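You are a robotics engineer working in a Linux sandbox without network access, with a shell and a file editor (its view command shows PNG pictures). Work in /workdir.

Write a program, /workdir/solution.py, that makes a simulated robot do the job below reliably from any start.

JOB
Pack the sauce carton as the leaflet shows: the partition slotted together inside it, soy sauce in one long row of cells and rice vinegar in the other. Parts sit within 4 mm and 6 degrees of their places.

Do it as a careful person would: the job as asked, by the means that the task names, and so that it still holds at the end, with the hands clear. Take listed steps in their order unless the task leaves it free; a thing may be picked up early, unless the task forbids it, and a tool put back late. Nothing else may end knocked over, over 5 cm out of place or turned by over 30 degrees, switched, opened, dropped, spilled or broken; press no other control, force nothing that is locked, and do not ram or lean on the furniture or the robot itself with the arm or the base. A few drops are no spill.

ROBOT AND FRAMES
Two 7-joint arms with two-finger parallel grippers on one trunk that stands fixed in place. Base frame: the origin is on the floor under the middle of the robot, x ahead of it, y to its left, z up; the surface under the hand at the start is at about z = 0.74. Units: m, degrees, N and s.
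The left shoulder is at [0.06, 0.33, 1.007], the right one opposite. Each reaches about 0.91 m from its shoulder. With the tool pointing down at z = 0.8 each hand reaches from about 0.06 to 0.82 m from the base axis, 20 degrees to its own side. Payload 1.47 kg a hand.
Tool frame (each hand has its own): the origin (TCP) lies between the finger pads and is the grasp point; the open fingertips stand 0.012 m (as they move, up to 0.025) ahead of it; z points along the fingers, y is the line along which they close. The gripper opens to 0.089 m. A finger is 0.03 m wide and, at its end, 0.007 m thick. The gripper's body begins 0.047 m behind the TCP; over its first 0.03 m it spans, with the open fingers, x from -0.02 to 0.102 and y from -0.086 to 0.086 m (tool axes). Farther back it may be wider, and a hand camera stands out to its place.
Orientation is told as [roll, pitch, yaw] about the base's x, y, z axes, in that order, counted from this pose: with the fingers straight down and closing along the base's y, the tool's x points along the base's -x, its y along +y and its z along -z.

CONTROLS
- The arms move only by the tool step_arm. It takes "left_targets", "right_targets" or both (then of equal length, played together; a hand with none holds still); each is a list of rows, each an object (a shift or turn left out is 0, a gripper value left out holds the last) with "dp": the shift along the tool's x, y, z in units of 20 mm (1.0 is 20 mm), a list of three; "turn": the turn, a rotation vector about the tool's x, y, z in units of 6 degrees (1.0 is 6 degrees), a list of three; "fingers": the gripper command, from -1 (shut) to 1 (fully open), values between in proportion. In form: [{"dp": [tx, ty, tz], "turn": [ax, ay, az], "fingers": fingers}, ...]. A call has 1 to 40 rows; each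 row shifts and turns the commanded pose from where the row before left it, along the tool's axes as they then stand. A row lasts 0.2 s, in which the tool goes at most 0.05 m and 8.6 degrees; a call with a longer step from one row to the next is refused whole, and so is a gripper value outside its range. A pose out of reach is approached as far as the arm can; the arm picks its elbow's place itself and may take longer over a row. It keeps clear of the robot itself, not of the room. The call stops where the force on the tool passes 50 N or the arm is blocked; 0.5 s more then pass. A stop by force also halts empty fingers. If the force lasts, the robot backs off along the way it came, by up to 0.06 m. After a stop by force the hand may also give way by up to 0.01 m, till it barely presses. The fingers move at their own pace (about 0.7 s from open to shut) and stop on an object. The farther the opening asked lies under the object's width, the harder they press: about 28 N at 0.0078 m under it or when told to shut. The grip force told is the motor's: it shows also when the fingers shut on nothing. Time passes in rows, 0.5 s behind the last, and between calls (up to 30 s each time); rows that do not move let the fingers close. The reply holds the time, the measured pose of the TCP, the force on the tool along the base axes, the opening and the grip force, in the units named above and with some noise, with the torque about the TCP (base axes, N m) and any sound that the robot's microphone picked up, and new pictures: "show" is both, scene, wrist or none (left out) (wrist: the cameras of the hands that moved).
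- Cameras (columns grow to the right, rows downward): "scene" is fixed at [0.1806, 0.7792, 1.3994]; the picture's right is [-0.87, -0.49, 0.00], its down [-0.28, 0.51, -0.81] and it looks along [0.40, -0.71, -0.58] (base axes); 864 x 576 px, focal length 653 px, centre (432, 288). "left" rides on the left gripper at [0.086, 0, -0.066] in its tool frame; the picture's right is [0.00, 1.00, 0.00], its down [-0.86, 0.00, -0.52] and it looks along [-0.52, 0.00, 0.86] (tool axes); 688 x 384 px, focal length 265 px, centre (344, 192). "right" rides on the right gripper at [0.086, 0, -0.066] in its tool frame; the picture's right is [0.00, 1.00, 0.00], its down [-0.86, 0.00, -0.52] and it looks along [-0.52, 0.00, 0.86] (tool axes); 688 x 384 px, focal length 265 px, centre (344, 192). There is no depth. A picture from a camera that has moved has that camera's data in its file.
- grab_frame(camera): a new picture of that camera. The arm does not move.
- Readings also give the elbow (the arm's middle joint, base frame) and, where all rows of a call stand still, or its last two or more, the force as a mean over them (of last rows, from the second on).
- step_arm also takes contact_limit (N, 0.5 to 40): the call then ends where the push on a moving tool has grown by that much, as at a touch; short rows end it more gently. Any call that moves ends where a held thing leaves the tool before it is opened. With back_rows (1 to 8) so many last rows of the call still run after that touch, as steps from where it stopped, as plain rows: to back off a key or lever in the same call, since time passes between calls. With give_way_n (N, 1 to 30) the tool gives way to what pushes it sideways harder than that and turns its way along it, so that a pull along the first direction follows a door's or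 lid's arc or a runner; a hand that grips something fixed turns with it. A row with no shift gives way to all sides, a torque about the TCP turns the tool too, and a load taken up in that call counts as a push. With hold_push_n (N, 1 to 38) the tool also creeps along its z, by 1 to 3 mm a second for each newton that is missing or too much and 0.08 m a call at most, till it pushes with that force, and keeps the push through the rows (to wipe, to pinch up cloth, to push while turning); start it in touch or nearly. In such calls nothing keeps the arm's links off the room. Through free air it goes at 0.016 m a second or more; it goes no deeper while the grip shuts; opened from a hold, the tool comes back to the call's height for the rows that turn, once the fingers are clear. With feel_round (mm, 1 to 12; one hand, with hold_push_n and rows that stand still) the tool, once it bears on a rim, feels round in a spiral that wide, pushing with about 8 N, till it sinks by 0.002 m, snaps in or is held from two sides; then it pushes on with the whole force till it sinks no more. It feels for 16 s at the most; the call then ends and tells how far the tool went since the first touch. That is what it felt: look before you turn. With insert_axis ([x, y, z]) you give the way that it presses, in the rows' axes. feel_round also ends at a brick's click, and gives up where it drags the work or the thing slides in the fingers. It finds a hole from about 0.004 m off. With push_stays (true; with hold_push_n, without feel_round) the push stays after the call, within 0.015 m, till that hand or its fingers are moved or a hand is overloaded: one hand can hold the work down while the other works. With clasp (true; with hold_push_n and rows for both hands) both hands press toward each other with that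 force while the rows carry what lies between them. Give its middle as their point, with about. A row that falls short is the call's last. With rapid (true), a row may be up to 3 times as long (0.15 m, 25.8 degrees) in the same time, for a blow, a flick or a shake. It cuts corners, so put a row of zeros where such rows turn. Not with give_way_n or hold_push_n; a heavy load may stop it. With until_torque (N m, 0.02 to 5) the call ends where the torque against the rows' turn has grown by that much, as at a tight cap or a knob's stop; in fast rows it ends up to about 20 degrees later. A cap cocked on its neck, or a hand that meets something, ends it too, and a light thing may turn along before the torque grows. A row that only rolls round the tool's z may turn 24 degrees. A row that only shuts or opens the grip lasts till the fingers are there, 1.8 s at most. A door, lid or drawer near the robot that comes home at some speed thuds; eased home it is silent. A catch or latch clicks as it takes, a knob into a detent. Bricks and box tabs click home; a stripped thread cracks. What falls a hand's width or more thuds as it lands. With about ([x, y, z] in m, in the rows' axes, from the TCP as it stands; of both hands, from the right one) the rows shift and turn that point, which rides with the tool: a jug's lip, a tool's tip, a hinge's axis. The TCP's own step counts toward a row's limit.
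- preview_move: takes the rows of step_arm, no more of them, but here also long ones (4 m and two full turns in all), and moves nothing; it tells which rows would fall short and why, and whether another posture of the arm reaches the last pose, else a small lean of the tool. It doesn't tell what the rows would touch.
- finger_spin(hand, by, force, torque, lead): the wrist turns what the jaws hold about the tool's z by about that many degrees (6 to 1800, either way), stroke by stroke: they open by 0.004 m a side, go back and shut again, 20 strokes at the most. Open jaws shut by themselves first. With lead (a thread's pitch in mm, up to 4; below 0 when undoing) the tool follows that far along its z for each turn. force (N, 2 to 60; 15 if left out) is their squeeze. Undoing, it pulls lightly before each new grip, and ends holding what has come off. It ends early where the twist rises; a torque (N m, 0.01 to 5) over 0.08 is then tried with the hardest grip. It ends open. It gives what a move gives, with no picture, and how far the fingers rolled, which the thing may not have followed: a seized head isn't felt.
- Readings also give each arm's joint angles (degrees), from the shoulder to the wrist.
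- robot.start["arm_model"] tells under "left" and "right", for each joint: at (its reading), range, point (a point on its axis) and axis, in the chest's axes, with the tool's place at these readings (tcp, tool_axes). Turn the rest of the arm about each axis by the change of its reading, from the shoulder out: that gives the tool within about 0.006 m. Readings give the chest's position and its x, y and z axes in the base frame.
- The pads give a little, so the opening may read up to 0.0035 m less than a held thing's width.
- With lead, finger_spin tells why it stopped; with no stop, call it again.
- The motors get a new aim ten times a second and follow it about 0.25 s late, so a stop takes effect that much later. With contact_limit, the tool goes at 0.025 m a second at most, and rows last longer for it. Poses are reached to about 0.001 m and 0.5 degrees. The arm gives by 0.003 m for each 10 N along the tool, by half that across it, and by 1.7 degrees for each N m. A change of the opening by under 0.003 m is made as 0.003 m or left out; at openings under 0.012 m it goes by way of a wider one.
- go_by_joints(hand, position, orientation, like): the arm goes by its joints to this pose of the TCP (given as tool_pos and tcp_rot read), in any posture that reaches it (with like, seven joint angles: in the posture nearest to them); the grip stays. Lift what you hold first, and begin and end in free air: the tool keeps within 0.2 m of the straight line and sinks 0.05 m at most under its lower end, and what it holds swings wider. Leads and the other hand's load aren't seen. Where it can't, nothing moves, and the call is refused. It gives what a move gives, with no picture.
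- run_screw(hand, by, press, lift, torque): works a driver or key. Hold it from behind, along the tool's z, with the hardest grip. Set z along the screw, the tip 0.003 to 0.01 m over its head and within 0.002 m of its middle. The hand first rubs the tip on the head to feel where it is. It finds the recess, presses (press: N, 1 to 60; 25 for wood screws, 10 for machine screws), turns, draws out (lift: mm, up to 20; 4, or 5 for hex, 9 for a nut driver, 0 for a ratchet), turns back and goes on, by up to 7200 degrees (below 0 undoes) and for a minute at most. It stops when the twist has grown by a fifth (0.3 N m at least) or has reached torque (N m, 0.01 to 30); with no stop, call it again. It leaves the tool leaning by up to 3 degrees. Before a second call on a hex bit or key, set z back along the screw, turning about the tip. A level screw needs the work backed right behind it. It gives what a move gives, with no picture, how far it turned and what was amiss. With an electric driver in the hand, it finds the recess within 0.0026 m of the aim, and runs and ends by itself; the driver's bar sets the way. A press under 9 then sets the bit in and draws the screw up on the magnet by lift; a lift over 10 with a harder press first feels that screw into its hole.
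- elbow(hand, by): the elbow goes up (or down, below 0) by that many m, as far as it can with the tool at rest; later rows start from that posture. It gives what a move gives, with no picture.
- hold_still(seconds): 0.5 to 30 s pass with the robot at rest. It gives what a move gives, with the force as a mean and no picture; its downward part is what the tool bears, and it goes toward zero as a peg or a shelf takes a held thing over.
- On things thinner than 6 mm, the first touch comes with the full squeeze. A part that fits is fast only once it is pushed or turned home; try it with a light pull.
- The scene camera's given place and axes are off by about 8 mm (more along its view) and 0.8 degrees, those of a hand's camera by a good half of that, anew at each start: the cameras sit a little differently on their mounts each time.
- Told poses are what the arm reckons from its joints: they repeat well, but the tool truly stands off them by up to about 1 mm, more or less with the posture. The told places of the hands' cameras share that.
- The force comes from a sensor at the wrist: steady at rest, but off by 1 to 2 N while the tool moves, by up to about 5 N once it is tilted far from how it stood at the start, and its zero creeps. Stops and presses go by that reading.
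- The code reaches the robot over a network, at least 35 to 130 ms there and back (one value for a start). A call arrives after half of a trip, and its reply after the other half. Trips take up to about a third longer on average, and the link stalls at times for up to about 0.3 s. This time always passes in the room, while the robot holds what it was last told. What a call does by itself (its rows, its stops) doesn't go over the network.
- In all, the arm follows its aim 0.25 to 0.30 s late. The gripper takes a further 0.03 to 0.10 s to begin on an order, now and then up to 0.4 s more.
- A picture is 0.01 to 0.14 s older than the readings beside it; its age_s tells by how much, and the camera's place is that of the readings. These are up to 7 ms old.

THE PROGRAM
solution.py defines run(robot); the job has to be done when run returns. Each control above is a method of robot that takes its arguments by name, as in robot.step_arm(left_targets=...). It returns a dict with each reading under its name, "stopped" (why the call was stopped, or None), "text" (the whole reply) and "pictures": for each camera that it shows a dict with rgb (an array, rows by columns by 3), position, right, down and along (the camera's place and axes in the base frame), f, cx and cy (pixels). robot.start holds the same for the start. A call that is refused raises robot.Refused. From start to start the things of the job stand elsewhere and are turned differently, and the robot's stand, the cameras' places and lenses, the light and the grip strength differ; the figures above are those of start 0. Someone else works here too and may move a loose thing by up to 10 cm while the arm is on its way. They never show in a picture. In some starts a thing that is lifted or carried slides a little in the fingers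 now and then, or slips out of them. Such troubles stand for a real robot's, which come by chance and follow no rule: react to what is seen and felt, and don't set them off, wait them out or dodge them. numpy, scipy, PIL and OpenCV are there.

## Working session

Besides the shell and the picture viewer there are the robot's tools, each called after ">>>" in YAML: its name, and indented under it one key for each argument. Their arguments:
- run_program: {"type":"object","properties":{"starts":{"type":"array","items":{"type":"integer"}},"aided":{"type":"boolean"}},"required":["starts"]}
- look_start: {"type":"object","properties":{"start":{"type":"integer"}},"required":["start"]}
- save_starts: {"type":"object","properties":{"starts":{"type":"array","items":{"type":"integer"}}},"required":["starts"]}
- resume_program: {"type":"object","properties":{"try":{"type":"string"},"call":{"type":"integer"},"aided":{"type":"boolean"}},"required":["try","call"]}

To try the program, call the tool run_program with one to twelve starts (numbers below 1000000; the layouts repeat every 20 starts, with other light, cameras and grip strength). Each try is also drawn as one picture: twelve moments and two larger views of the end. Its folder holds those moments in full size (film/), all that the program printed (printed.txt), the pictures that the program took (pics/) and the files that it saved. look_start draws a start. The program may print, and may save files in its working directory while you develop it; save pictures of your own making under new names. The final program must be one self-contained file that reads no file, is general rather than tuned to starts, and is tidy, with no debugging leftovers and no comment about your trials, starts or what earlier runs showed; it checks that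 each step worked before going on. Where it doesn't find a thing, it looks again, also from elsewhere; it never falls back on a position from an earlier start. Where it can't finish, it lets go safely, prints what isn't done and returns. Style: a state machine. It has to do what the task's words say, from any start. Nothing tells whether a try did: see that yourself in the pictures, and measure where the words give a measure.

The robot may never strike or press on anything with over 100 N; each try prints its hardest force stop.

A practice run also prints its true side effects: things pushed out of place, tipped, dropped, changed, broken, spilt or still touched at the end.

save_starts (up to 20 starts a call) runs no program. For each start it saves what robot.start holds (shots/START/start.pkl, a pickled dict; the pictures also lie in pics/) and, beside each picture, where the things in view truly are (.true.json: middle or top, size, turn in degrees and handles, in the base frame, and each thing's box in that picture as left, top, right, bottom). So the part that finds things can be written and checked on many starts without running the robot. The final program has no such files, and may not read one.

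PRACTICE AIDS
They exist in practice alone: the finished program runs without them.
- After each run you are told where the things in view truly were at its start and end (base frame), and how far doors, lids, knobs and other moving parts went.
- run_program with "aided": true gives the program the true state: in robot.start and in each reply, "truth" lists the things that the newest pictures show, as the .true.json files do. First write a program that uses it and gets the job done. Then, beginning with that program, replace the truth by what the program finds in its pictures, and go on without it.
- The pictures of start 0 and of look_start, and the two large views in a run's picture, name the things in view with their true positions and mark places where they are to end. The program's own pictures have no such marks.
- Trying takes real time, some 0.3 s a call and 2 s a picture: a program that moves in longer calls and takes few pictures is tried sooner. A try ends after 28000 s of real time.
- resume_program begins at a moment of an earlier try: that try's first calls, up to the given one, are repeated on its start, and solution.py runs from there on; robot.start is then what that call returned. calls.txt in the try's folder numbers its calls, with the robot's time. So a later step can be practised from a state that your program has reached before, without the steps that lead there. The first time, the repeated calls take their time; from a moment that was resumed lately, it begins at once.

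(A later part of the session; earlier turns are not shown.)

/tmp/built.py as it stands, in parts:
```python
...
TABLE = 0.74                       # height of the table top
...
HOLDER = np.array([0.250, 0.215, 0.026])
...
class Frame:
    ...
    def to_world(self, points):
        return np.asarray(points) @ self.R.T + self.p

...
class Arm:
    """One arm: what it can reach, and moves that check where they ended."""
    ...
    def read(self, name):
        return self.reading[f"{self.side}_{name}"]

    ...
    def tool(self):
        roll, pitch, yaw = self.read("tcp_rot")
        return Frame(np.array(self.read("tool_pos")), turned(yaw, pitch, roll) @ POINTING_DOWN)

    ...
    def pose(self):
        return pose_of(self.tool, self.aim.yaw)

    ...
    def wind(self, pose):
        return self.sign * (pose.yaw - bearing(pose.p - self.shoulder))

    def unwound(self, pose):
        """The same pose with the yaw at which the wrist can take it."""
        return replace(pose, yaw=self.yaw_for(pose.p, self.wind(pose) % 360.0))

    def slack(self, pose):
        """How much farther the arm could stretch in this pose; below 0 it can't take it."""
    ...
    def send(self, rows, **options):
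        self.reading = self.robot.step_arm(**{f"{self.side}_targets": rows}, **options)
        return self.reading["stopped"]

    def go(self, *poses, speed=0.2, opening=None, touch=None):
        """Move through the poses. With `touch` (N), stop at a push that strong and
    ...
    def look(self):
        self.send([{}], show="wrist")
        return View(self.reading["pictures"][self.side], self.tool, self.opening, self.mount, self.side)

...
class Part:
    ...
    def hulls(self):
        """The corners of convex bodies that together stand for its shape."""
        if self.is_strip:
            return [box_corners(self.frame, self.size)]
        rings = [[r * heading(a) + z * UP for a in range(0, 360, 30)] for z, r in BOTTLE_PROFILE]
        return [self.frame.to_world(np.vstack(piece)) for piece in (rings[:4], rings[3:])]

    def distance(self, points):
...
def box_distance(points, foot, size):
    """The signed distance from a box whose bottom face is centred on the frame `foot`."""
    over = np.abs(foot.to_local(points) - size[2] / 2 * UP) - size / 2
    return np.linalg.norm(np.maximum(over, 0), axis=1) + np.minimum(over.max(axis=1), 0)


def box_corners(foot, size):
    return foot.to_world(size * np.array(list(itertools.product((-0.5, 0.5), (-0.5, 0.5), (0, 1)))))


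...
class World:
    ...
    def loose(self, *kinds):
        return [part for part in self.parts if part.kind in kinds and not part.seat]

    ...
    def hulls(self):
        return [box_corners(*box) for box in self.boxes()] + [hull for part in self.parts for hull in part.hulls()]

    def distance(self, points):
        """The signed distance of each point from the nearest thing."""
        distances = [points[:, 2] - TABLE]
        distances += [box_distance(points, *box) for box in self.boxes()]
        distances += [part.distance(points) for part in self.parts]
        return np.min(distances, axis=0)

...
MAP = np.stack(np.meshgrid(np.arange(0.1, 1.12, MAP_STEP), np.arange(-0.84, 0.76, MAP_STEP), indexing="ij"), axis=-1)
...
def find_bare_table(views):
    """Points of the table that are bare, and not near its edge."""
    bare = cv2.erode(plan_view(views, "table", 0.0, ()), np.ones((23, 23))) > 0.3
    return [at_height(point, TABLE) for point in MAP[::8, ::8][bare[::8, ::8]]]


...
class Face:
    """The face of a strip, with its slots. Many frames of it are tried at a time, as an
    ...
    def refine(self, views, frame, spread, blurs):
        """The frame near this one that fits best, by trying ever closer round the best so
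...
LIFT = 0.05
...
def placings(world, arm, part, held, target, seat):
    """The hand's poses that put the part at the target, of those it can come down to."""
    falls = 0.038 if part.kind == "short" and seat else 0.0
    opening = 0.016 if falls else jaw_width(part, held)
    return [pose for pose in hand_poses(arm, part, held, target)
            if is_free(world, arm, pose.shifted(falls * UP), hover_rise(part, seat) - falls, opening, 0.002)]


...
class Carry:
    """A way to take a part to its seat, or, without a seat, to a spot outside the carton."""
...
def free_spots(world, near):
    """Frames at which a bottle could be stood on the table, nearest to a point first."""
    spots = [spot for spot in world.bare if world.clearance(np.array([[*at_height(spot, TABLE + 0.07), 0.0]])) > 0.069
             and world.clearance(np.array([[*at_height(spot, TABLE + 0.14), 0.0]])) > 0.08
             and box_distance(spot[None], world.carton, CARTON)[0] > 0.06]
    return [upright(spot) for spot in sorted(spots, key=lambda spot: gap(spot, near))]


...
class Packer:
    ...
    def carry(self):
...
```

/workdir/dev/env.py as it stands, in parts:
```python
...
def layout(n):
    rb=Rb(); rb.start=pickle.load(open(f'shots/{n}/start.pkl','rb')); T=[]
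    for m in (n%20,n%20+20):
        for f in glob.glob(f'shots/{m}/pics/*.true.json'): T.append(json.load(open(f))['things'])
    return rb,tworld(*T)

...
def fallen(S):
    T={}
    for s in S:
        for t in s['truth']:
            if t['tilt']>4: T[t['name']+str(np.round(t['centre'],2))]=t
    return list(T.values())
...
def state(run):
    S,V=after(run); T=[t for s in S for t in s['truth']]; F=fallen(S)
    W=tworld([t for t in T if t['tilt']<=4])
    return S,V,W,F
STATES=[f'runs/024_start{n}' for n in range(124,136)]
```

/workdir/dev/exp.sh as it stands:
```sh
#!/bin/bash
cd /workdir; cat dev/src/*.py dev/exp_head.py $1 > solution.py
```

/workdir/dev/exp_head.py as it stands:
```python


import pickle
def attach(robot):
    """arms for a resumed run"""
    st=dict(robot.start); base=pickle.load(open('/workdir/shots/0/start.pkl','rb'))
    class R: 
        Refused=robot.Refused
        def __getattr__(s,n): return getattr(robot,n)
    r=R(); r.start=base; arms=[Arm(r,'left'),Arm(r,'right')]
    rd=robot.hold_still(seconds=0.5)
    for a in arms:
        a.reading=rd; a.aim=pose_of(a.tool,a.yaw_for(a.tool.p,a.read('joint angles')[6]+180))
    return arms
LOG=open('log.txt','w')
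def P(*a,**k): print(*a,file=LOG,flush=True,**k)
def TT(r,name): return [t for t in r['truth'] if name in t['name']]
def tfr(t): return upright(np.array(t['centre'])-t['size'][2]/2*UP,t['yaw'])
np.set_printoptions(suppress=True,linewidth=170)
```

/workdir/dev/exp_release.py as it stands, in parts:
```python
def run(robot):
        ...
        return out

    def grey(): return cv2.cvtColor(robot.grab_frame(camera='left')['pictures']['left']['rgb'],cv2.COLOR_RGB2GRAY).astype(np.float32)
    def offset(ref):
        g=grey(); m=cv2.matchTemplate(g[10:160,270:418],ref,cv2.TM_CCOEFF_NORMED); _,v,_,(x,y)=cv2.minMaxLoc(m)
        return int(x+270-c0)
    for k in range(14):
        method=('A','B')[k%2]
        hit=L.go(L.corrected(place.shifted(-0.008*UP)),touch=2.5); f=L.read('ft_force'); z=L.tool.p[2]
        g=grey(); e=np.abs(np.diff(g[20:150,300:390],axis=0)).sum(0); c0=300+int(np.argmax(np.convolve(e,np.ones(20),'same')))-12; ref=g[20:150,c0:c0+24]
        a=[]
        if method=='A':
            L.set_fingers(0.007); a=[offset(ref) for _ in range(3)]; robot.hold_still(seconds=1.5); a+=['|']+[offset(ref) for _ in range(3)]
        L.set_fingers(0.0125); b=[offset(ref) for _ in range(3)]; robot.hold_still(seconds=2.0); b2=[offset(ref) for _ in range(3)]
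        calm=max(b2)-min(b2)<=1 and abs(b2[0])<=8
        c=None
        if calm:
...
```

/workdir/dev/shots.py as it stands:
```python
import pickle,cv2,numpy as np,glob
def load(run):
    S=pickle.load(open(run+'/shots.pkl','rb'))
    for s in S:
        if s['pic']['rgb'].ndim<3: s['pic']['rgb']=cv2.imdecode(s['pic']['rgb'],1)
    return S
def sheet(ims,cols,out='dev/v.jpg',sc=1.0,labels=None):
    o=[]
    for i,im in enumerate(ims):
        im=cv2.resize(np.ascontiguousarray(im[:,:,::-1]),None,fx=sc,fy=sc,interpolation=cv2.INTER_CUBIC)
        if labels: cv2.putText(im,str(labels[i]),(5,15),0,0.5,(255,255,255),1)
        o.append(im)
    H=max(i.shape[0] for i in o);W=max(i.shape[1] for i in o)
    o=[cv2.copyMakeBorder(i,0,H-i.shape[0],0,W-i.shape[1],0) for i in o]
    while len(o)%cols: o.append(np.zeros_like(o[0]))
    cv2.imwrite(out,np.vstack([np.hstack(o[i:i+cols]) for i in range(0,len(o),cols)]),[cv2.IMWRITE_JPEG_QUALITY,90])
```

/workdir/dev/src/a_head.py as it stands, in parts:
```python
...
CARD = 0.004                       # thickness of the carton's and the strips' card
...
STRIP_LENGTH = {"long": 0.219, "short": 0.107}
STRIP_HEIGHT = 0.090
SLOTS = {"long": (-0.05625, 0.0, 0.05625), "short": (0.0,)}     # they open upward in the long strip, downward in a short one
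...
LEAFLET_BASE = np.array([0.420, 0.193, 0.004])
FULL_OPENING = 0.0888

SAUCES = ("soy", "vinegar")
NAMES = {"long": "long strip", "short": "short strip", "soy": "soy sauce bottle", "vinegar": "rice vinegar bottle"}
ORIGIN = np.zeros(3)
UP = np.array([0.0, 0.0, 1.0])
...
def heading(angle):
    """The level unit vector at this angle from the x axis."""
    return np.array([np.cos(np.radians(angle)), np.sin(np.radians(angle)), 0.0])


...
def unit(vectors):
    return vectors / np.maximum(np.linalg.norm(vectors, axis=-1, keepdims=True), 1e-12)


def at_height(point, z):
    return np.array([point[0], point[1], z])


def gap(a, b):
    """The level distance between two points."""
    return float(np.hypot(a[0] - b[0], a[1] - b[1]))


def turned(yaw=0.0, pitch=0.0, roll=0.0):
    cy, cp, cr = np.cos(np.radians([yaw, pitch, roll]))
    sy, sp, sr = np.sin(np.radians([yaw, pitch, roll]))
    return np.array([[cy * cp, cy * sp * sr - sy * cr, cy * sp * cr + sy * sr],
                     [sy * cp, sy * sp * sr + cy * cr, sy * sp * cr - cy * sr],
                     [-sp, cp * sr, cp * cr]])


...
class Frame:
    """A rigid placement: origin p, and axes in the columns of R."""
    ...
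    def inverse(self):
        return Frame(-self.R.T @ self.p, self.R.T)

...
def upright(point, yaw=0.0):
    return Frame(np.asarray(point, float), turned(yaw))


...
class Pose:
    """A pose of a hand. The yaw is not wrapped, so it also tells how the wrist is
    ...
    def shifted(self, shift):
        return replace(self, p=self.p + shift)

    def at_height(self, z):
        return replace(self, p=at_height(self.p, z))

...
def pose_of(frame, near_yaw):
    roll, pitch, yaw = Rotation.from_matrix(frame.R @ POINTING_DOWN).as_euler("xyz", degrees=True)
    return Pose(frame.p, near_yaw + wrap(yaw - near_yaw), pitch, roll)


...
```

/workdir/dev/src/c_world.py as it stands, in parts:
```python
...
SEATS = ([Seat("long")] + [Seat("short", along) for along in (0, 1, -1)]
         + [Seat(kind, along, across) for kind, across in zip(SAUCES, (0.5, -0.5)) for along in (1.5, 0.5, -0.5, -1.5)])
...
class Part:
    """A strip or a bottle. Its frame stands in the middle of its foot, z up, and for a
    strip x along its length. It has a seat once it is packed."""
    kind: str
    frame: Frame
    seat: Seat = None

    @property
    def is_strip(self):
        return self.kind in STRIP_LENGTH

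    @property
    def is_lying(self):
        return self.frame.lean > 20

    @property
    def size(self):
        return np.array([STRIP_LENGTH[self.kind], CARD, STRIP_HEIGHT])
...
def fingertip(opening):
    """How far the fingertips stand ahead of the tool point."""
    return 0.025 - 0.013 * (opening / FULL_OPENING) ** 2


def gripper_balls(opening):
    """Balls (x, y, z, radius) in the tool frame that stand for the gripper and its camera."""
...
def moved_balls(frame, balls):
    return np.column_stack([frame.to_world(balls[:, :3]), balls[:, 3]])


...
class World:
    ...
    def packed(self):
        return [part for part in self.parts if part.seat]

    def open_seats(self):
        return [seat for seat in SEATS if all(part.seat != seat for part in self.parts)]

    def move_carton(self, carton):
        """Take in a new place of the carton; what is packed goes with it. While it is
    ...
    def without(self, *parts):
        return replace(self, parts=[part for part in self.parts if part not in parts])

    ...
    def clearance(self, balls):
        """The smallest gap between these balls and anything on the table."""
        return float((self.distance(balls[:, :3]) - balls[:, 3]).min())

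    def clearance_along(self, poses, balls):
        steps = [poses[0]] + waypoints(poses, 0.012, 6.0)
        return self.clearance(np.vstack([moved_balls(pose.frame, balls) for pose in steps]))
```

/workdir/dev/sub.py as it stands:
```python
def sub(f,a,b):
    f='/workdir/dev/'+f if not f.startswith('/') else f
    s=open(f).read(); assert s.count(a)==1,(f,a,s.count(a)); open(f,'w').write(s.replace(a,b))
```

```bash
cd /workdir && cat > dev/src/e_rescue.py <<'E'
# ----------------------------------------------------------------------------------
# Planning how to take up a fallen strip
# ----------------------------------------------------------------------------------
PINCH_OPENING = 0.056
PINCH_WIDTH = 0.0505
FACE_OPENING = 0.022


def top_holds(depths=(0.008,)):
    """Ways to hold a strip by the middle of its top edge, from which it can be packed."""
    return [Pose((STRIP_HEIGHT - depth) * UP, yaw, pitch).frame.inverse()
            for depth in depths for pitch in (0, 15, 25, 33) for yaw in (0, 180)]


def corner_holds(kind):
    """Ways to hold a strip by its faces at one of its corners."""
    holds = []
    for z, pitches in ((STRIP_HEIGHT - 0.010, range(30, 121, 15)), (0.010, range(60, 211, 15))):
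        for pitch, side, roll in itertools.product(pitches, (0, 180), (0, 180)):
            hand = Pose(np.array([STRIP_LENGTH[kind] / 2 - 0.010, 0, z]), 0, pitch).frame
            holds.append((upright(ORIGIN, side) @ hand @ upright(ORIGIN, roll)).inverse())
    return holds


def pinch_holds(kind):
    """Ways to pinch a strip that lies on its face: the front edge of one finger in the
    mouth of a slot, and that of the other on the end of the strip beside it."""
    slot = np.array([SLOTS[kind][-1], 0, STRIP_HEIGHT * (kind == "long")])
    mouth = Frame(slot, turned(roll=180 * (kind == "long")))
    across, inward = turned(pitch=-13)[:, 0], turned(pitch=-13)[:, 2]
    holds = []
    for pitch, side, face in itertools.product((0, -15, -30, -45, 15, 30), (0, 180), (1, -1)):
        down = np.array([0, -face, 0])
        tips = Frame(np.array([0.0035, 0, 0.004]) + PINCH_OPENING / 2 * across + CARD / 2 * down,
                     np.column_stack([inward, np.cross(down, inward), down]) @ turned(pitch=pitch))
        hand = tips @ upright([-FINGER_WIDTH / 2, 0, -fingertip(PINCH_OPENING)])
        holds.append((upright(ORIGIN, side) @ mouth @ hand).inverse())
    return holds


@dataclass
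class Rescue:
    """A way to take up a fallen strip, and the carry that follows. With a `meeting`
    (the strip's frame there), the other hand takes it over for that carry."""
    arm: Arm
    part: Part
    held: Frame
    pinch: bool
    carry: Carry = None
    meeting: Frame = None

    @property
    def opening(self):
        return PINCH_OPENING if self.pinch else FACE_OPENING

    def way_in(self):
        """The hand's poses on its way to the strip; the last is the grasp."""
        pick = self.arm.unwound(pose_of(self.part.frame @ self.held.inverse(), 0))
        if not self.pinch:
            return [pick.shifted(-0.06 * pick.frame.R[:, 2]), pick]
        outside = pick.shifted(-0.008 * unit(at_height(pick.frame.R[:, 0], 0)))
        return [outside.shifted(0.06 * UP), outside, pick]

    def way_out(self):
        """The shift that frees the strip: along its slots if these are steep, else straight up."""
        axis = self.part.frame.R[:, 2]
        return LIFT * (axis * np.sign(axis[2]) if abs(axis[2]) > 0.7 else UP)

    def is_open(self, world, margin):
        """Whether the hand can get to the strip and away with it. A pinch goes right down
        to what the strip lies on, so it is judged a little above that."""
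        path = self.way_in()
        path.append(path[-1].shifted(self.way_out()))
        if path[0].frame.R[2, 2] > -0.5 or min(map(self.arm.slack, path)) < 0.01:
            return False
        balls = gripper_balls(self.opening)
        if self.pinch:
            balls[:, 3] += (margin - 0.002) * (balls[:, 3] > 0.01)
            path, margin = [pose.shifted(0.003 * UP) for pose in path], 0.002
        return world.without(self.part).clearance_along(path, balls) >= margin


def plan_meeting(world, rescue, carry):
    """The strip's frame for a handover in the air: both hands slant down to it alike,
    each from its own side. None if they would be in each other's way."""
    giver, taker = rescue.held.inverse(), carry.held.inverse()
    first, second = moved_balls(giver, gripper_balls(rescue.opening)), moved_balls(taker, gripper_balls(0.030))
    gaps = np.linalg.norm(first[:, None, :3] - second[:, :3], axis=2) - first[:, None, 3] - second[:, 3]
    a, b = giver.R[:, 2], taker.R[:, 2]
    if gaps.min() < 0.008 or a @ b < -0.5:
        return None
    for swing, x in itertools.product((0, 25, -25), (0.42, 0.36)):
        axes = Rotation.align_vectors([-UP, heading(swing - 90 * rescue.arm.sign)], unit(np.array([a + b, a - b])))[0].as_matrix()
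        frame = Frame(np.array([x, 0, 1.03]) - axes @ (giver.p + taker.p) / 2, axes)
        poses = [(arm, arm.unwound(pose_of(frame @ hand, 0))) for arm, hand in ((rescue.arm, giver), (carry.arm, taker))]
        if (all(arm.slack(pose) > 0.02 and abs(arm.wind(pose) - 180) < 110 for arm, pose in poses)
                and world.clearance(moved_balls(frame, np.vstack([first, second]))) > 0.03):
            return frame
    return None


def rescues(world, arms, part, seat):
    """The ways to take a fallen strip to a seat, best first."""
    rest, target = world.without(part), seat.frame(world.carton)

    def carry_for(arm, held):
        """Should the strip not go in, it is set down on a free spot."""
        if placings(rest, arm, Part(part.kind, target), held, target, seat):
            for spot in free_spots(rest, (world.carton.p + arm.shoulder) / 2)[:30]:
                if placings(rest, arm, Part(part.kind, spot), held, spot, None):
                    return Carry(arm, Part(part.kind, spot), held, None, target, seat)
        return None

    def open_ways(holds, pinch, margin):
        ways = [Rescue(arm, part, held, pinch) for held in holds for arm in arms]
        ways.sort(key=lambda way: round(way.way_in()[0].frame.R[2, 2], 1) + 0.2 * gap(way.arm.shoulder, part.frame.p))
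        return (way for way in ways if way.is_open(world, margin))

    for margin in (0.008, 0.003):
        for way in itertools.chain(*(open_ways(top_holds([depth]), False, margin) for depth in (0.008, -0.008))):
            way.carry = carry_for(way.arm, way.held)
            if way.carry:
                yield way
        for way in itertools.chain(open_ways(corner_holds(part.kind), False, margin), open_ways(pinch_holds(part.kind), True, margin)):
            taker = next(arm for arm in arms if arm is not way.arm)
            for held in top_holds():
                way.meeting = plan_meeting(rest, way, Carry(taker, part, held, None, target))
                way.carry = way.meeting and carry_for(taker, held)
                if way.carry:
                    yield way
                    break


E
python3 - <<'E'
exec(open('/workdir/dev/sub.py').read())
sub('src/a_head.py','''FULL_OPENING = 0.0888
''','''FULL_OPENING = 0.0888
FINGER_WIDTH = 0.030
''')
sub('src/c_world.py','''    seat: Seat = None

    @property
    def is_strip''','''    seat: Seat = None
    fallen: bool = False    # a strip that is neither in the holder nor in a seat

    @property
    def is_strip''')
E
cat > /tmp/t3.py <<'E'
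exec(open('dev/env.py').read())
rb,_=layout(0); arms=[Arm(rb,'left'),Arm(rb,'right')]; face=Face('short'); out={}
for run in STATES:
    S,V,W,F=state(run); t=[t for t in F if 'short' in t['name']][0]; c=np.array(t['centre'])
    best=[]
    for R in [turned(t['yaw']+y,p*t['tilt'],r*t['tilt']) for y in (0,180) for p,r in ((1,0),(-1,0),(0,1),(0,-1),(.7,.7),(-.7,.7),(.7,-.7),(-.7,-.7))]:
        f,s=face.refine(V,Frame(c-0.045*R[:,2],R),[1,1,1,5,5,5],(2.0,1.0)); best.append((s,f))
    s,f=max(best,key=lambda b:b[0]); W.move_carton(W.carton); W.bare=find_bare_table(V)
    for p in W.parts:
        for seat in SEATS[:4]:
            if p.kind==seat.kind and gap(p.frame.p,seat.frame(W.carton).p)<0.01: p.seat=seat
    part=Part('short',f,fallen=True); W.parts.append(part); out[run]=(W,part)
pickle.dump(out,open('/tmp/fallen.pkl','wb'))
E
python3 /tmp/t3.py; cat > /tmp/t4.py <<'E'
exec(open('dev/env.py').read())
rb,_=layout(0); arms=[Arm(rb,'left'),Arm(rb,'right')]
for run,(W,part) in pickle.load(open('/tmp/fallen.pkl','rb')).items():
    seat=[s for s in W.open_seats() if s.kind=='short'][0]; t0=time.time()
    ws=list(itertools.islice(rescues(W,arms,part,seat),2)); o=''
    for w in ws:
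        p=w.way_in()[-1]; o+=' | %s %s wind %d p %d r %d'%(w.arm.side,'pinch' if w.pinch else 'corner' if w.meeting else 'top',w.arm.wind(p),p.pitch,p.roll)
        if w.meeting:
            for a,h in ((w.arm,w.held),(w.carry.arm,w.carry.held)):
                q=a.unwound(pose_of(w.meeting@h.inverse(),0)); o+=' (%d %d %d)'%(a.wind(q),q.pitch,q.roll)
    print(run[-3:],round(part.frame.lean),'%.1fs'%(time.time()-t0),o)
E
python3 /tmp/t4.py
```

```text
124 108 0.1s 
125 11 0.5s  | left top wind 281 p 1 r -10 | left top wind 101 p -1 r 10
126 90 0.6s  | left pinch wind 210 p 0 r 0 (148 43 12) (217 0 -44) | left pinch wind 175 p 0 r 0 (109 43 -12) (220 0 -45)
127 91 0.1s 
128 90 0.5s  | left pinch wind 185 p 0 r 0 (148 43 12) (217 0 -44) | left pinch wind 150 p 0 r 0 (109 43 -12) (220 0 -45)
129 11 0.6s  | left top wind 267 p -6 r 9 | left top wind 87 p 6 r -9
130 76 0.6s  | left top wind 282 p -43 r -6 | left top wind 280 p -43 r -6
131 90 0.6s  | left pinch wind 49 p 0 r 0 (148 43 12) (217 0 -44) | left pinch wind 29 p 0 r 0 (109 43 -12) (220 0 -45)
132 27 0.2s 
133 60 0.2s 
134 89 0.1s 
135 89 0.5s  | left pinch wind 203 p 0 r 0 (89 43 -12) (73 0 44) | left pinch wind 233 p 0 r 0 (148 43 12) (217 0 -45)
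```

```bash
cd /workdir && cat > /tmp/t5.py <<'E'
exec(open('dev/env.py').read())
rb,_=layout(0); arms=[Arm(rb,'left'),Arm(rb,'right')]; ims=[]
def plan(W,part,h=0.22):
    c=part.frame.to_world(0.045*UP); im=np.full((380,380,3),230,np.uint8); px=lambda P:np.rint(190+(np.c_[-(P[:,1]-c[1]),-(P[:,0]-c[0])])*190/h).astype(np.int32)
    for hl in W.without(part).hulls(): cv2.polylines(im,[cv2.convexHull(px(hl))],True,(60,60,60),1)
    for a,b in Face(part.kind).sides:
        P=part.frame.to_world([a,b]); u=px(P); cv2.line(im,tuple(u[0]),tuple(u[1]),(200,0,0),1)
    for P in box_corners(part.frame,part.size)[[0,1,4,5]]: cv2.putText(im,'%d'%((P[2]-TABLE)*1e3),tuple(px(P[None])[0]),0,0.4,(0,0,200),1)
    return im
for run,(W,part) in pickle.load(open('/tmp/fallen.pkl','rb')).items():
    if run[-3:] not in('124','127','132','133','134','130'): continue
    ims.append(plan(W,part)); print(run[-3:])
    for name,hs,pinch in(('top',top_holds((0.008,-0.008)),0),('corner',corner_holds('short'),0),('pinch',pinch_holds('short'),1)):
        r=[]
        for h in hs:
            for a in arms:
                w=Rescue(a,part,h,pinch); path=w.way_in()
                if path[0].frame.R[2,2]>-0.5: continue
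                if pinch: path=[p.shifted(0.003*UP) for p in path]
                r.append((round(W.without(part).clearance_along(path,gripper_balls(w.opening))*1e3,1),a.side[0],round(min(map(a.slack,path)),2),int(a.wind(path[-1])),int(path[-1].pitch),int(path[-1].roll)))
        print('  ',name,str(sorted(r)[::-1][:4]).replace('np.float64',''))
sheet(ims,3)
E
python3 /tmp/t5.py
```

```text
124
   top []
   corner []
   pinch [(8.4, 'r', (-0.03), 51, -48, 0), (8.4, 'l', -1.0, 359, -48, 0), (8.3, 'r', (-0.05), 51, -33, 0), (8.3, 'l', -1.0, 359, -33, 0)]
127
   top []
   corner []
   pinch [(3.0, 'r', (-0.06), 240, -15, 0), (3.0, 'l', (0.13), 179, -15, 0), (-3.0, 'r', (-0.03), 241, 0, 0), (-3.0, 'l', (0.2), 179, 0, 0)]
130
   top [(20.1, 'r', (-0.2), 150, -43, -6), (20.1, 'l', (0.3), 280, -43, -6), (16.3, 'r', (-0.18), 149, -43, -6), (16.3, 'l', (0.31), 282, -43, -6)]
   corner [(67.8, 'r', (0.14), 156, 28, -5), (67.8, 'l', (0.26), 277, 28, -5), (66.4, 'r', (0.18), 158, 43, -6), (66.4, 'l', (0.23), 275, 43, -6)]
   pinch []
132
   top [(-0.7, 'r', (0.16), 223, 13, -28), (-0.7, 'l', (0.05), 196, 13, -28), (-0.8, 'r', (0.04), 29, 13, 28), (-0.8, 'l', (-0.09), 30, 13, 28)]
   corner [(2.5, 'r', (-0.07), 199, -26, -30), (2.5, 'r', -1.0, 19, 26, 30), (2.5, 'l', (-0.19), 216, -26, -30), (2.5, 'l', (-0.19), 36, 26, 30)]
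   pinch [(-8.8, 'r', (-0.04), 318, 16, -12), (-8.8, 'r', (-0.06), 302, 16, 12), (-8.8, 'l', (0.11), 98, 16, -12), (-8.8, 'l', (0.09), 119, 16, 12)]
133
   top [(-7.6, 'r', (0.29), 249, 22, -57), (-7.6, 'r', (0.29), 69, -22, 57), (-7.6, 'l', (0.21), 190, 22, -57), (-7.6, 'l', -1.0, 10, -22, 57)]
   corner [(-9.5, 'r', (0.22), 41, -4, 51), (-9.5, 'l', (0.07), 32, -4, 51), (-13.2, 'r', (0.17), 209, -4, -51), (-13.2, 'l', (0.02), 224, -4, -51)]
   pinch [(4.4, 'r', (0.05), 334, 6, -15), (4.4, 'l', (0.37), 98, 6, -15), (1.2, 'r', (0.12), 330, -8, -15), (1.2, 'l', (0.36), 103, -8, -15)]
134
   top []
   corner []
   pinch [(2.9, 'r', (-0.09), 86, -29, 0), (2.9, 'r', (-0.11), 61, -29, 0), (2.9, 'l', (0.3), 328, -29, 0), (2.9, 'l', -1.0, 347, -29, 0)]
```

View /workdir/dev/v.jpg

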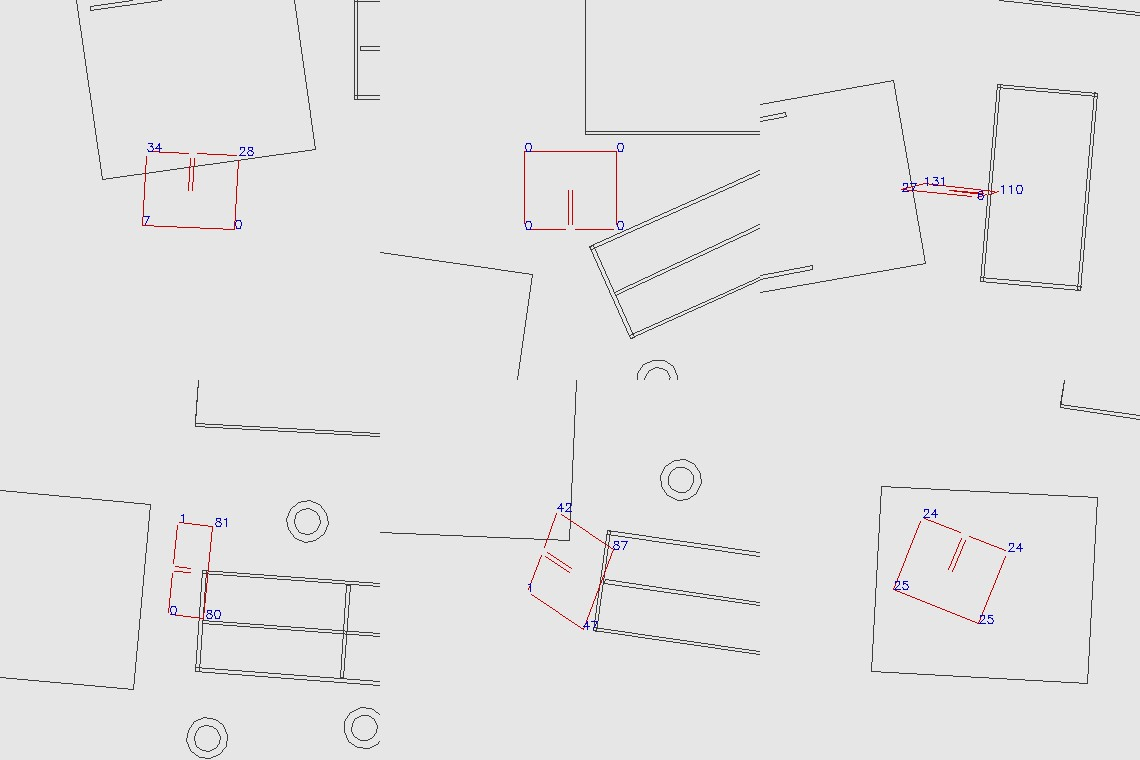

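```bash
cd /workdir && cat > /tmp/e2.py <<'E'
def run(robot):
    L,R=attach(robot)
    def snap(a,tag):
        v=a.look()
        P(tag,np.round(a.tool.p,4),'w',a.opening,'F',a.read('ft_force'),[(t['centre'],t['yaw'],t['tilt']) for t in TT(a.reading,'short') if t['tilt']>3 or t['centre'][2]>0.85])
    pose=L.unwound(Pose(np.array([0.622,0.205,0.744+0.025]),180.)); 
    L.go(L.aim.at_height(1.05)); L.go(pose.at_height(1.0),pose.shifted(0.03*UP),opening=0.0); snap(L,'look')
    P(L.go(pose.shifted(-0.005*UP),touch=3)); snap(L,'touch')
    rows=L.rows([L.aim.shifted(np.array([0,0.03,0]))],0.008,8)
    P(L.send([r for r,_ in rows],hold_push_n=4),L.reading['text'][:300]); L.aim=L.pose; snap(L,'drag1')
    rows=L.rows([L.aim.shifted(np.array([0,0.03,0]))],0.008,8)
    P(L.send([r for r,_ in rows],hold_push_n=4)); L.aim=L.pose; snap(L,'drag2')
    rows=L.rows([replace(L.aim,yaw=L.aim.yaw+30)],0.008,6)
    P(L.send([r for r,_ in rows],hold_push_n=4)); L.aim=L.pose; snap(L,'turn')
    L.go(L.aim.shifted(0.05*UP),speed=0.05); snap(L,'lift')
E
dev/exp.sh /tmp/e2.py
```

```text
(no output)
```

>>> resume_program:
  try: "024_start127"
  call: 140
  aided: true

```text
start 127: the program ran to its end; ended at 285 s after 15 calls; force stops 0; side effects: none; picture: runs/028_start127/film.png
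truly, at the start (base frame, m): open sauce carton middle [0.536, 0.033, 0.773], turned -65.0 degrees; long partition strip middle [0.445, 0.366, 0.795], turned -98.0 degrees; short partition strip middle [0.378, 0.317, 0.795], turned -98.0 degrees; short partition strip middle [0.517, 0.415, 0.795], turned -98.0 degrees; short partition strip middle [0.339, 0.439, 0.795], turned -98.0 degrees; soy sauce bottle middle [0.625, -0.192, 0.815], turned 80.0 degrees; soy sauce bottle middle [0.324, -0.255, 0.815], turned -1.0 degrees; soy sauce bottle middle [0.356, -0.402, 0.815], turned -53.0 degrees; soy sauce bottle middle [0.387, 0.085, 0.815], turned 161.0 degrees; rice vinegar bottle middle [0.532, -0.205, 0.815], turned -24.0 degrees; rice vinegar bottle middle [0.36, 0.003, 0.815], turned 139.0 degrees; rice vinegar bottle middle [0.597, -0.295, 0.815], turned -36.0 degrees; rice vinegar bottle middle [0.386, -0.137, 0.815], turned -35.0 degrees; strip holder middle [0.42, 0.369, 0.753], turned -98.0 degrees; leaflet middle [0.772, -0.042, 0.873], turned -90.0 degrees
truly, at the end (base frame, m): open sauce carton middle [0.535, 0.035, 0.773], turned -66.0 degrees; long partition strip middle [0.533, 0.035, 0.789], turned 115.0 degrees; short partition strip middle [0.534, 0.036, 0.789], turned -156.0 degrees; short partition strip middle [0.607, 0.184, 0.742], turned 89.0 degrees; short partition strip middle [0.339, 0.439, 0.795], turned -98.0 degrees; soy sauce bottle middle [0.625, -0.192, 0.815], turned 80.0 degrees; soy sauce bottle middle [0.324, -0.255, 0.815], turned -1.0 degrees; soy sauce bottle middle [0.356, -0.402, 0.815], turned -53.0 degrees; soy sauce bottle middle [0.387, 0.085, 0.815], turned 161.0 degrees; rice vinegar bottle middle [0.532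, -0.205, 0.815], turned -24.0 degrees; rice vinegar bottle middle [0.36, 0.003, 0.815], turned 139.0 degrees; rice vinegar bottle middle [0.597, -0.295, 0.815], turned -36.0 degrees; rice vinegar bottle middle [0.386, -0.137, 0.815], turned -35.0 degrees; strip holder middle [0.42, 0.369, 0.753], turned -98.0 degrees; leaflet middle [0.772, -0.042, 0.873], turned -90.0 degrees
```

```bash
cd /workdir && cat runs/028_start127/log.txt
```

```text
look [0.6226 0.2053 0.7987] w 0.0 F [0.4, -0.1, 0.1] [([0.607, 0.185, 0.742], 90.0, 90)]
True
touch [0.622  0.2048 0.7684] w 0.0 F [-1.0, 0.3, 4.2] [([0.607, 0.185, 0.742], 90.0, 90)]
None t: 276.4
left_tool_pos: [0.6227, 0.2334, 0.7682]
left_tcp_rot: [0.2, 0.0, 179.9]
left_ft_force: [-0.7, -3.3, 5.9]
left_moment: [-0.09, 0.08, 0.02]
left_width: 0.0
left_grasp_force: 21.8
left_joint angles: [1.5, 34.9, 9.1, 103.7, -7.4, 42.0, 14.4]
left_elbow: [0.27, 0.3159, 1.2181]
right_tool_pos: [0
drag1 [0.6227 0.2334 0.7682] w 0.0 F [-0.6, -3.0, 6.0] [([0.607, 0.185, 0.742], 90.0, 90)]
None
drag2 [0.6224 0.2652 0.765 ] w 0.0 F [0.4, -0.2, -0.1] [([0.607, 0.184, 0.742], 89.0, 90)]
None
turn [0.623  0.2678 0.7644] w 0.0 F [-3.2, 3.7, 5.7] [([0.607, 0.184, 0.742], 89.0, 90)]
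lift [0.6228 0.2651 0.8117] w 0.0 F [0.2, 0.0, -0.2] [([0.607, 0.184, 0.742], 89.0, 90)]
```

```bash
cd /workdir && python3 - <<'E'
exec(open('/workdir/dev/sub.py').read())
s=open('/workdir/dev/src/e_rescue.py').read()
a=s.index('def top_holds'); b=s.index('@dataclass\nclass Rescue')
s=s[:a]+'''def top_holds(kind, depth=0.008):
    """Ways to hold a strip by its top edge, from which it can be packed; the middle first."""
    return [Pose(np.array([x, 0, STRIP_HEIGHT - depth]), yaw, pitch).frame.inverse()
            for x in (0, 0.035, -0.035, 0.085, -0.085) if abs(x) < STRIP_LENGTH[kind] / 2
            for pitch in (0, 15, 30, -15) for yaw in (0, 180)]


def corner_holds(kind):
    """Ways to hold a strip by its faces at one of its corners."""
    corners = [(STRIP_HEIGHT - 0.010, pitch) for pitch in range(30, 121, 15)] + [(0.010, pitch) for pitch in range(60, 211, 15)]
    hands = [Pose(np.array([STRIP_LENGTH[kind] / 2 - 0.010, 0, z]), 0, pitch).frame for z, pitch in corners]
    return [(end @ hand @ wrist).inverse() for hand, end, wrist in itertools.product(hands, EITHER_WAY, EITHER_WAY)]


def pinch_holds(kind):
    """Ways to pinch a strip that lies on its face: the edge of one finger in the mouth of
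    a slot, and that of the other on the end of the strip beside it."""
    slot = np.array([SLOTS[kind][-1], 0, STRIP_HEIGHT * (kind == "long")])
    mouth = Frame(slot, turned(roll=180 * (kind == "long")))
    across, _, inward = turned(pitch=-13).T
    hands = []
    for pitch, down in itertools.product((0, -15, -30, -45, 15, 30), np.array([[0, 1, 0], [0, -1, 0]])):
        tips = Frame(np.array([0.0035, 0, 0.004]) + PINCH_OPENING / 2 * across + CARD / 2 * down,
                     np.column_stack([inward, np.cross(down, inward), down]) @ turned(pitch=pitch))
        hands.append(mouth @ tips @ upright([-FINGER_WIDTH / 2, 0, -fingertip(PINCH_OPENING)]))
    return [(end @ hand @ wrist).inverse() for hand, end, wrist in itertools.product(hands, EITHER_WAY, EITHER_WAY)]


'''+s[b:]
s=s.replace('''FACE_OPENING = 0.022
''','''FACE_OPENING = 0.022
EITHER_WAY = (upright(ORIGIN), upright(ORIGIN, 180))
''')
s=s.replace('''        outside = pick.shifted(-0.008 * unit(at_height(pick.frame.R[:, 0], 0)))
''','''        edgewise = unit(at_height(pick.frame.R[:, 0], 0))
        inward = self.part.frame.R[:, 2] * (-1 if self.part.kind == "long" else 1)
        outside = pick.shifted(-0.008 * np.sign(edgewise @ inward) * edgewise)
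''')
s=s.replace('top_holds([depth])','top_holds(part.kind, depth)').replace('top_holds():','top_holds(part.kind):')
s=s.replace('''        balls = gripper_balls(self.opening)
        if self.pinch:
            balls[:, 3] += (margin - 0.002) * (balls[:, 3] > 0.01)
            path, margin = [pose.shifted(0.003 * UP) for pose in path], 0.002
        return world.without(self.part).clearance_along(path, balls) >= margin
''','''        balls = gripper_balls(self.opening)
        balls[:, 3] += np.where(balls[:, 3] > 0.01, margin, 0.002)
        path = [pose.shifted(0.004 * self.pinch * UP) for pose in path]
        return world.without(self.part).clearance_along(path, balls) >= 0
''').replace('for margin in (0.008, 0.003)','for margin in (0.012, 0.005)')
open('/workdir/dev/src/e_rescue.py','w').write(s)
E
python3 /tmp/t4.py; cat > /tmp/t6.py <<'E'
exec(open('dev/env.py').read())
rb,_=layout(0); arms=[Arm(rb,'left'),Arm(rb,'right')]; rng=np.random.default_rng(0); res={}; bad=[]
for n in list(range(20))*6:
    _,W=layout(n); W.move_carton(W.carton); k=rng.integers(4); kind=SEATS[k].kind
    for seat in SEATS[:k+1]:
        p=min(W.loose(seat.kind),key=lambda p:gap(p.frame.p,W.carton.p)); src=p.frame.p
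        if seat is SEATS[k]: W.parts.remove(p)
        else: p.frame,p.seat=seat.frame(W.carton),seat
    for _ in range(300):
        c=src+rng.uniform(0,1)*(W.carton.p-src)+rng.normal(0,0.06,3); on=box_distance(at_height(c,0.75)[None],W.holder,HOLDER)[0]<-0.005
        R=turned(rng.uniform(0,360),0,90); f=Frame(at_height(c,TABLE+0.002+0.026*on)-0.045*R[:,2],R); part=Part(kind,f,fallen=True)
        pts=f.to_world([(x,0,z) for x in np.linspace(-.5,.5,25)*STRIP_LENGTH[kind] for z in np.linspace(0,.09,12)])
        if W.distance(pts).min()>0.0015: break
    W.parts.append(part); W.bare=[at_height(p,TABLE) for p in MAP[::8,::8].reshape(-1,2) if 0.33<p[0]<0.75 and abs(p[1])<0.55]
    w=next(rescues(W,arms,part,SEATS[k]),None); key=(kind,'holder' if on else 'table'); res.setdefault(key,[]).append(w is not None)
    if not w: bad.append((W,part))
print({k:(sum(v),len(v)) for k,v in res.items()})
pickle.dump(bad,open('/tmp/bad.pkl','wb'))
E
time python3 /tmp/t6.py
```

```text
124 108 0.6s  | left pinch wind 179 p 18 r 0 (285 -44 1) (70 0 45) | left pinch wind 179 p 3 r 0 (279 -52 2) (244 0 -52)
125 11 0.5s  | left top wind 281 p 1 r -10 | left top wind 101 p -1 r 10
126 90 0.6s  | left pinch wind 210 p 0 r 0 (148 43 12) (217 0 -44) | left pinch wind 175 p 0 r 0 (109 43 -12) (220 0 -45)
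127 91 0.2s 
128 90 0.5s  | left pinch wind 185 p 0 r 0 (148 43 12) (217 0 -44) | left pinch wind 150 p 0 r 0 (109 43 -12) (220 0 -45)
129 11 0.6s  | left top wind 267 p -6 r 9 | left top wind 87 p 6 r -9
130 76 0.5s  | left top wind 284 p -46 r -7 | left top wind 280 p -46 r -7
131 90 0.6s  | left pinch wind 49 p 0 r 0 (148 43 12) (217 0 -44) | left pinch wind 229 p 0 r 0 (285 -44 1) (70 0 45)
132 27 0.5s  | left top wind 194 p 13 r -28 | right top wind 221 p 13 r -28
133 60 0.6s  | left pinch wind 98 p 6 r -15 (81 28 -11) (73 4 30) | left pinch wind 278 p -6 r 15 (286 -29 1) (71 0 30)
134 89 0.6s  | left pinch wind 168 p 0 r 0 (285 -44 1) (70 0 45) | left pinch wind 329 p 0 r 0 (89 43 -12) (73 0 44)
135 89 0.5s  | left pinch wind 233 p 0 r 0 (148 43 12) (217 0 -45) | left pinch wind 203 p 0 r 0 (89 43 -12) (73 0 44)
{('short', 'holder'): (71, 72), ('long', 'holder'): (22, 29), ('long', 'table'): (4, 5), ('short', 'table'): (9, 14)}
real	0m27.325s
user	0m27.233s
sys	0m0.213s
```

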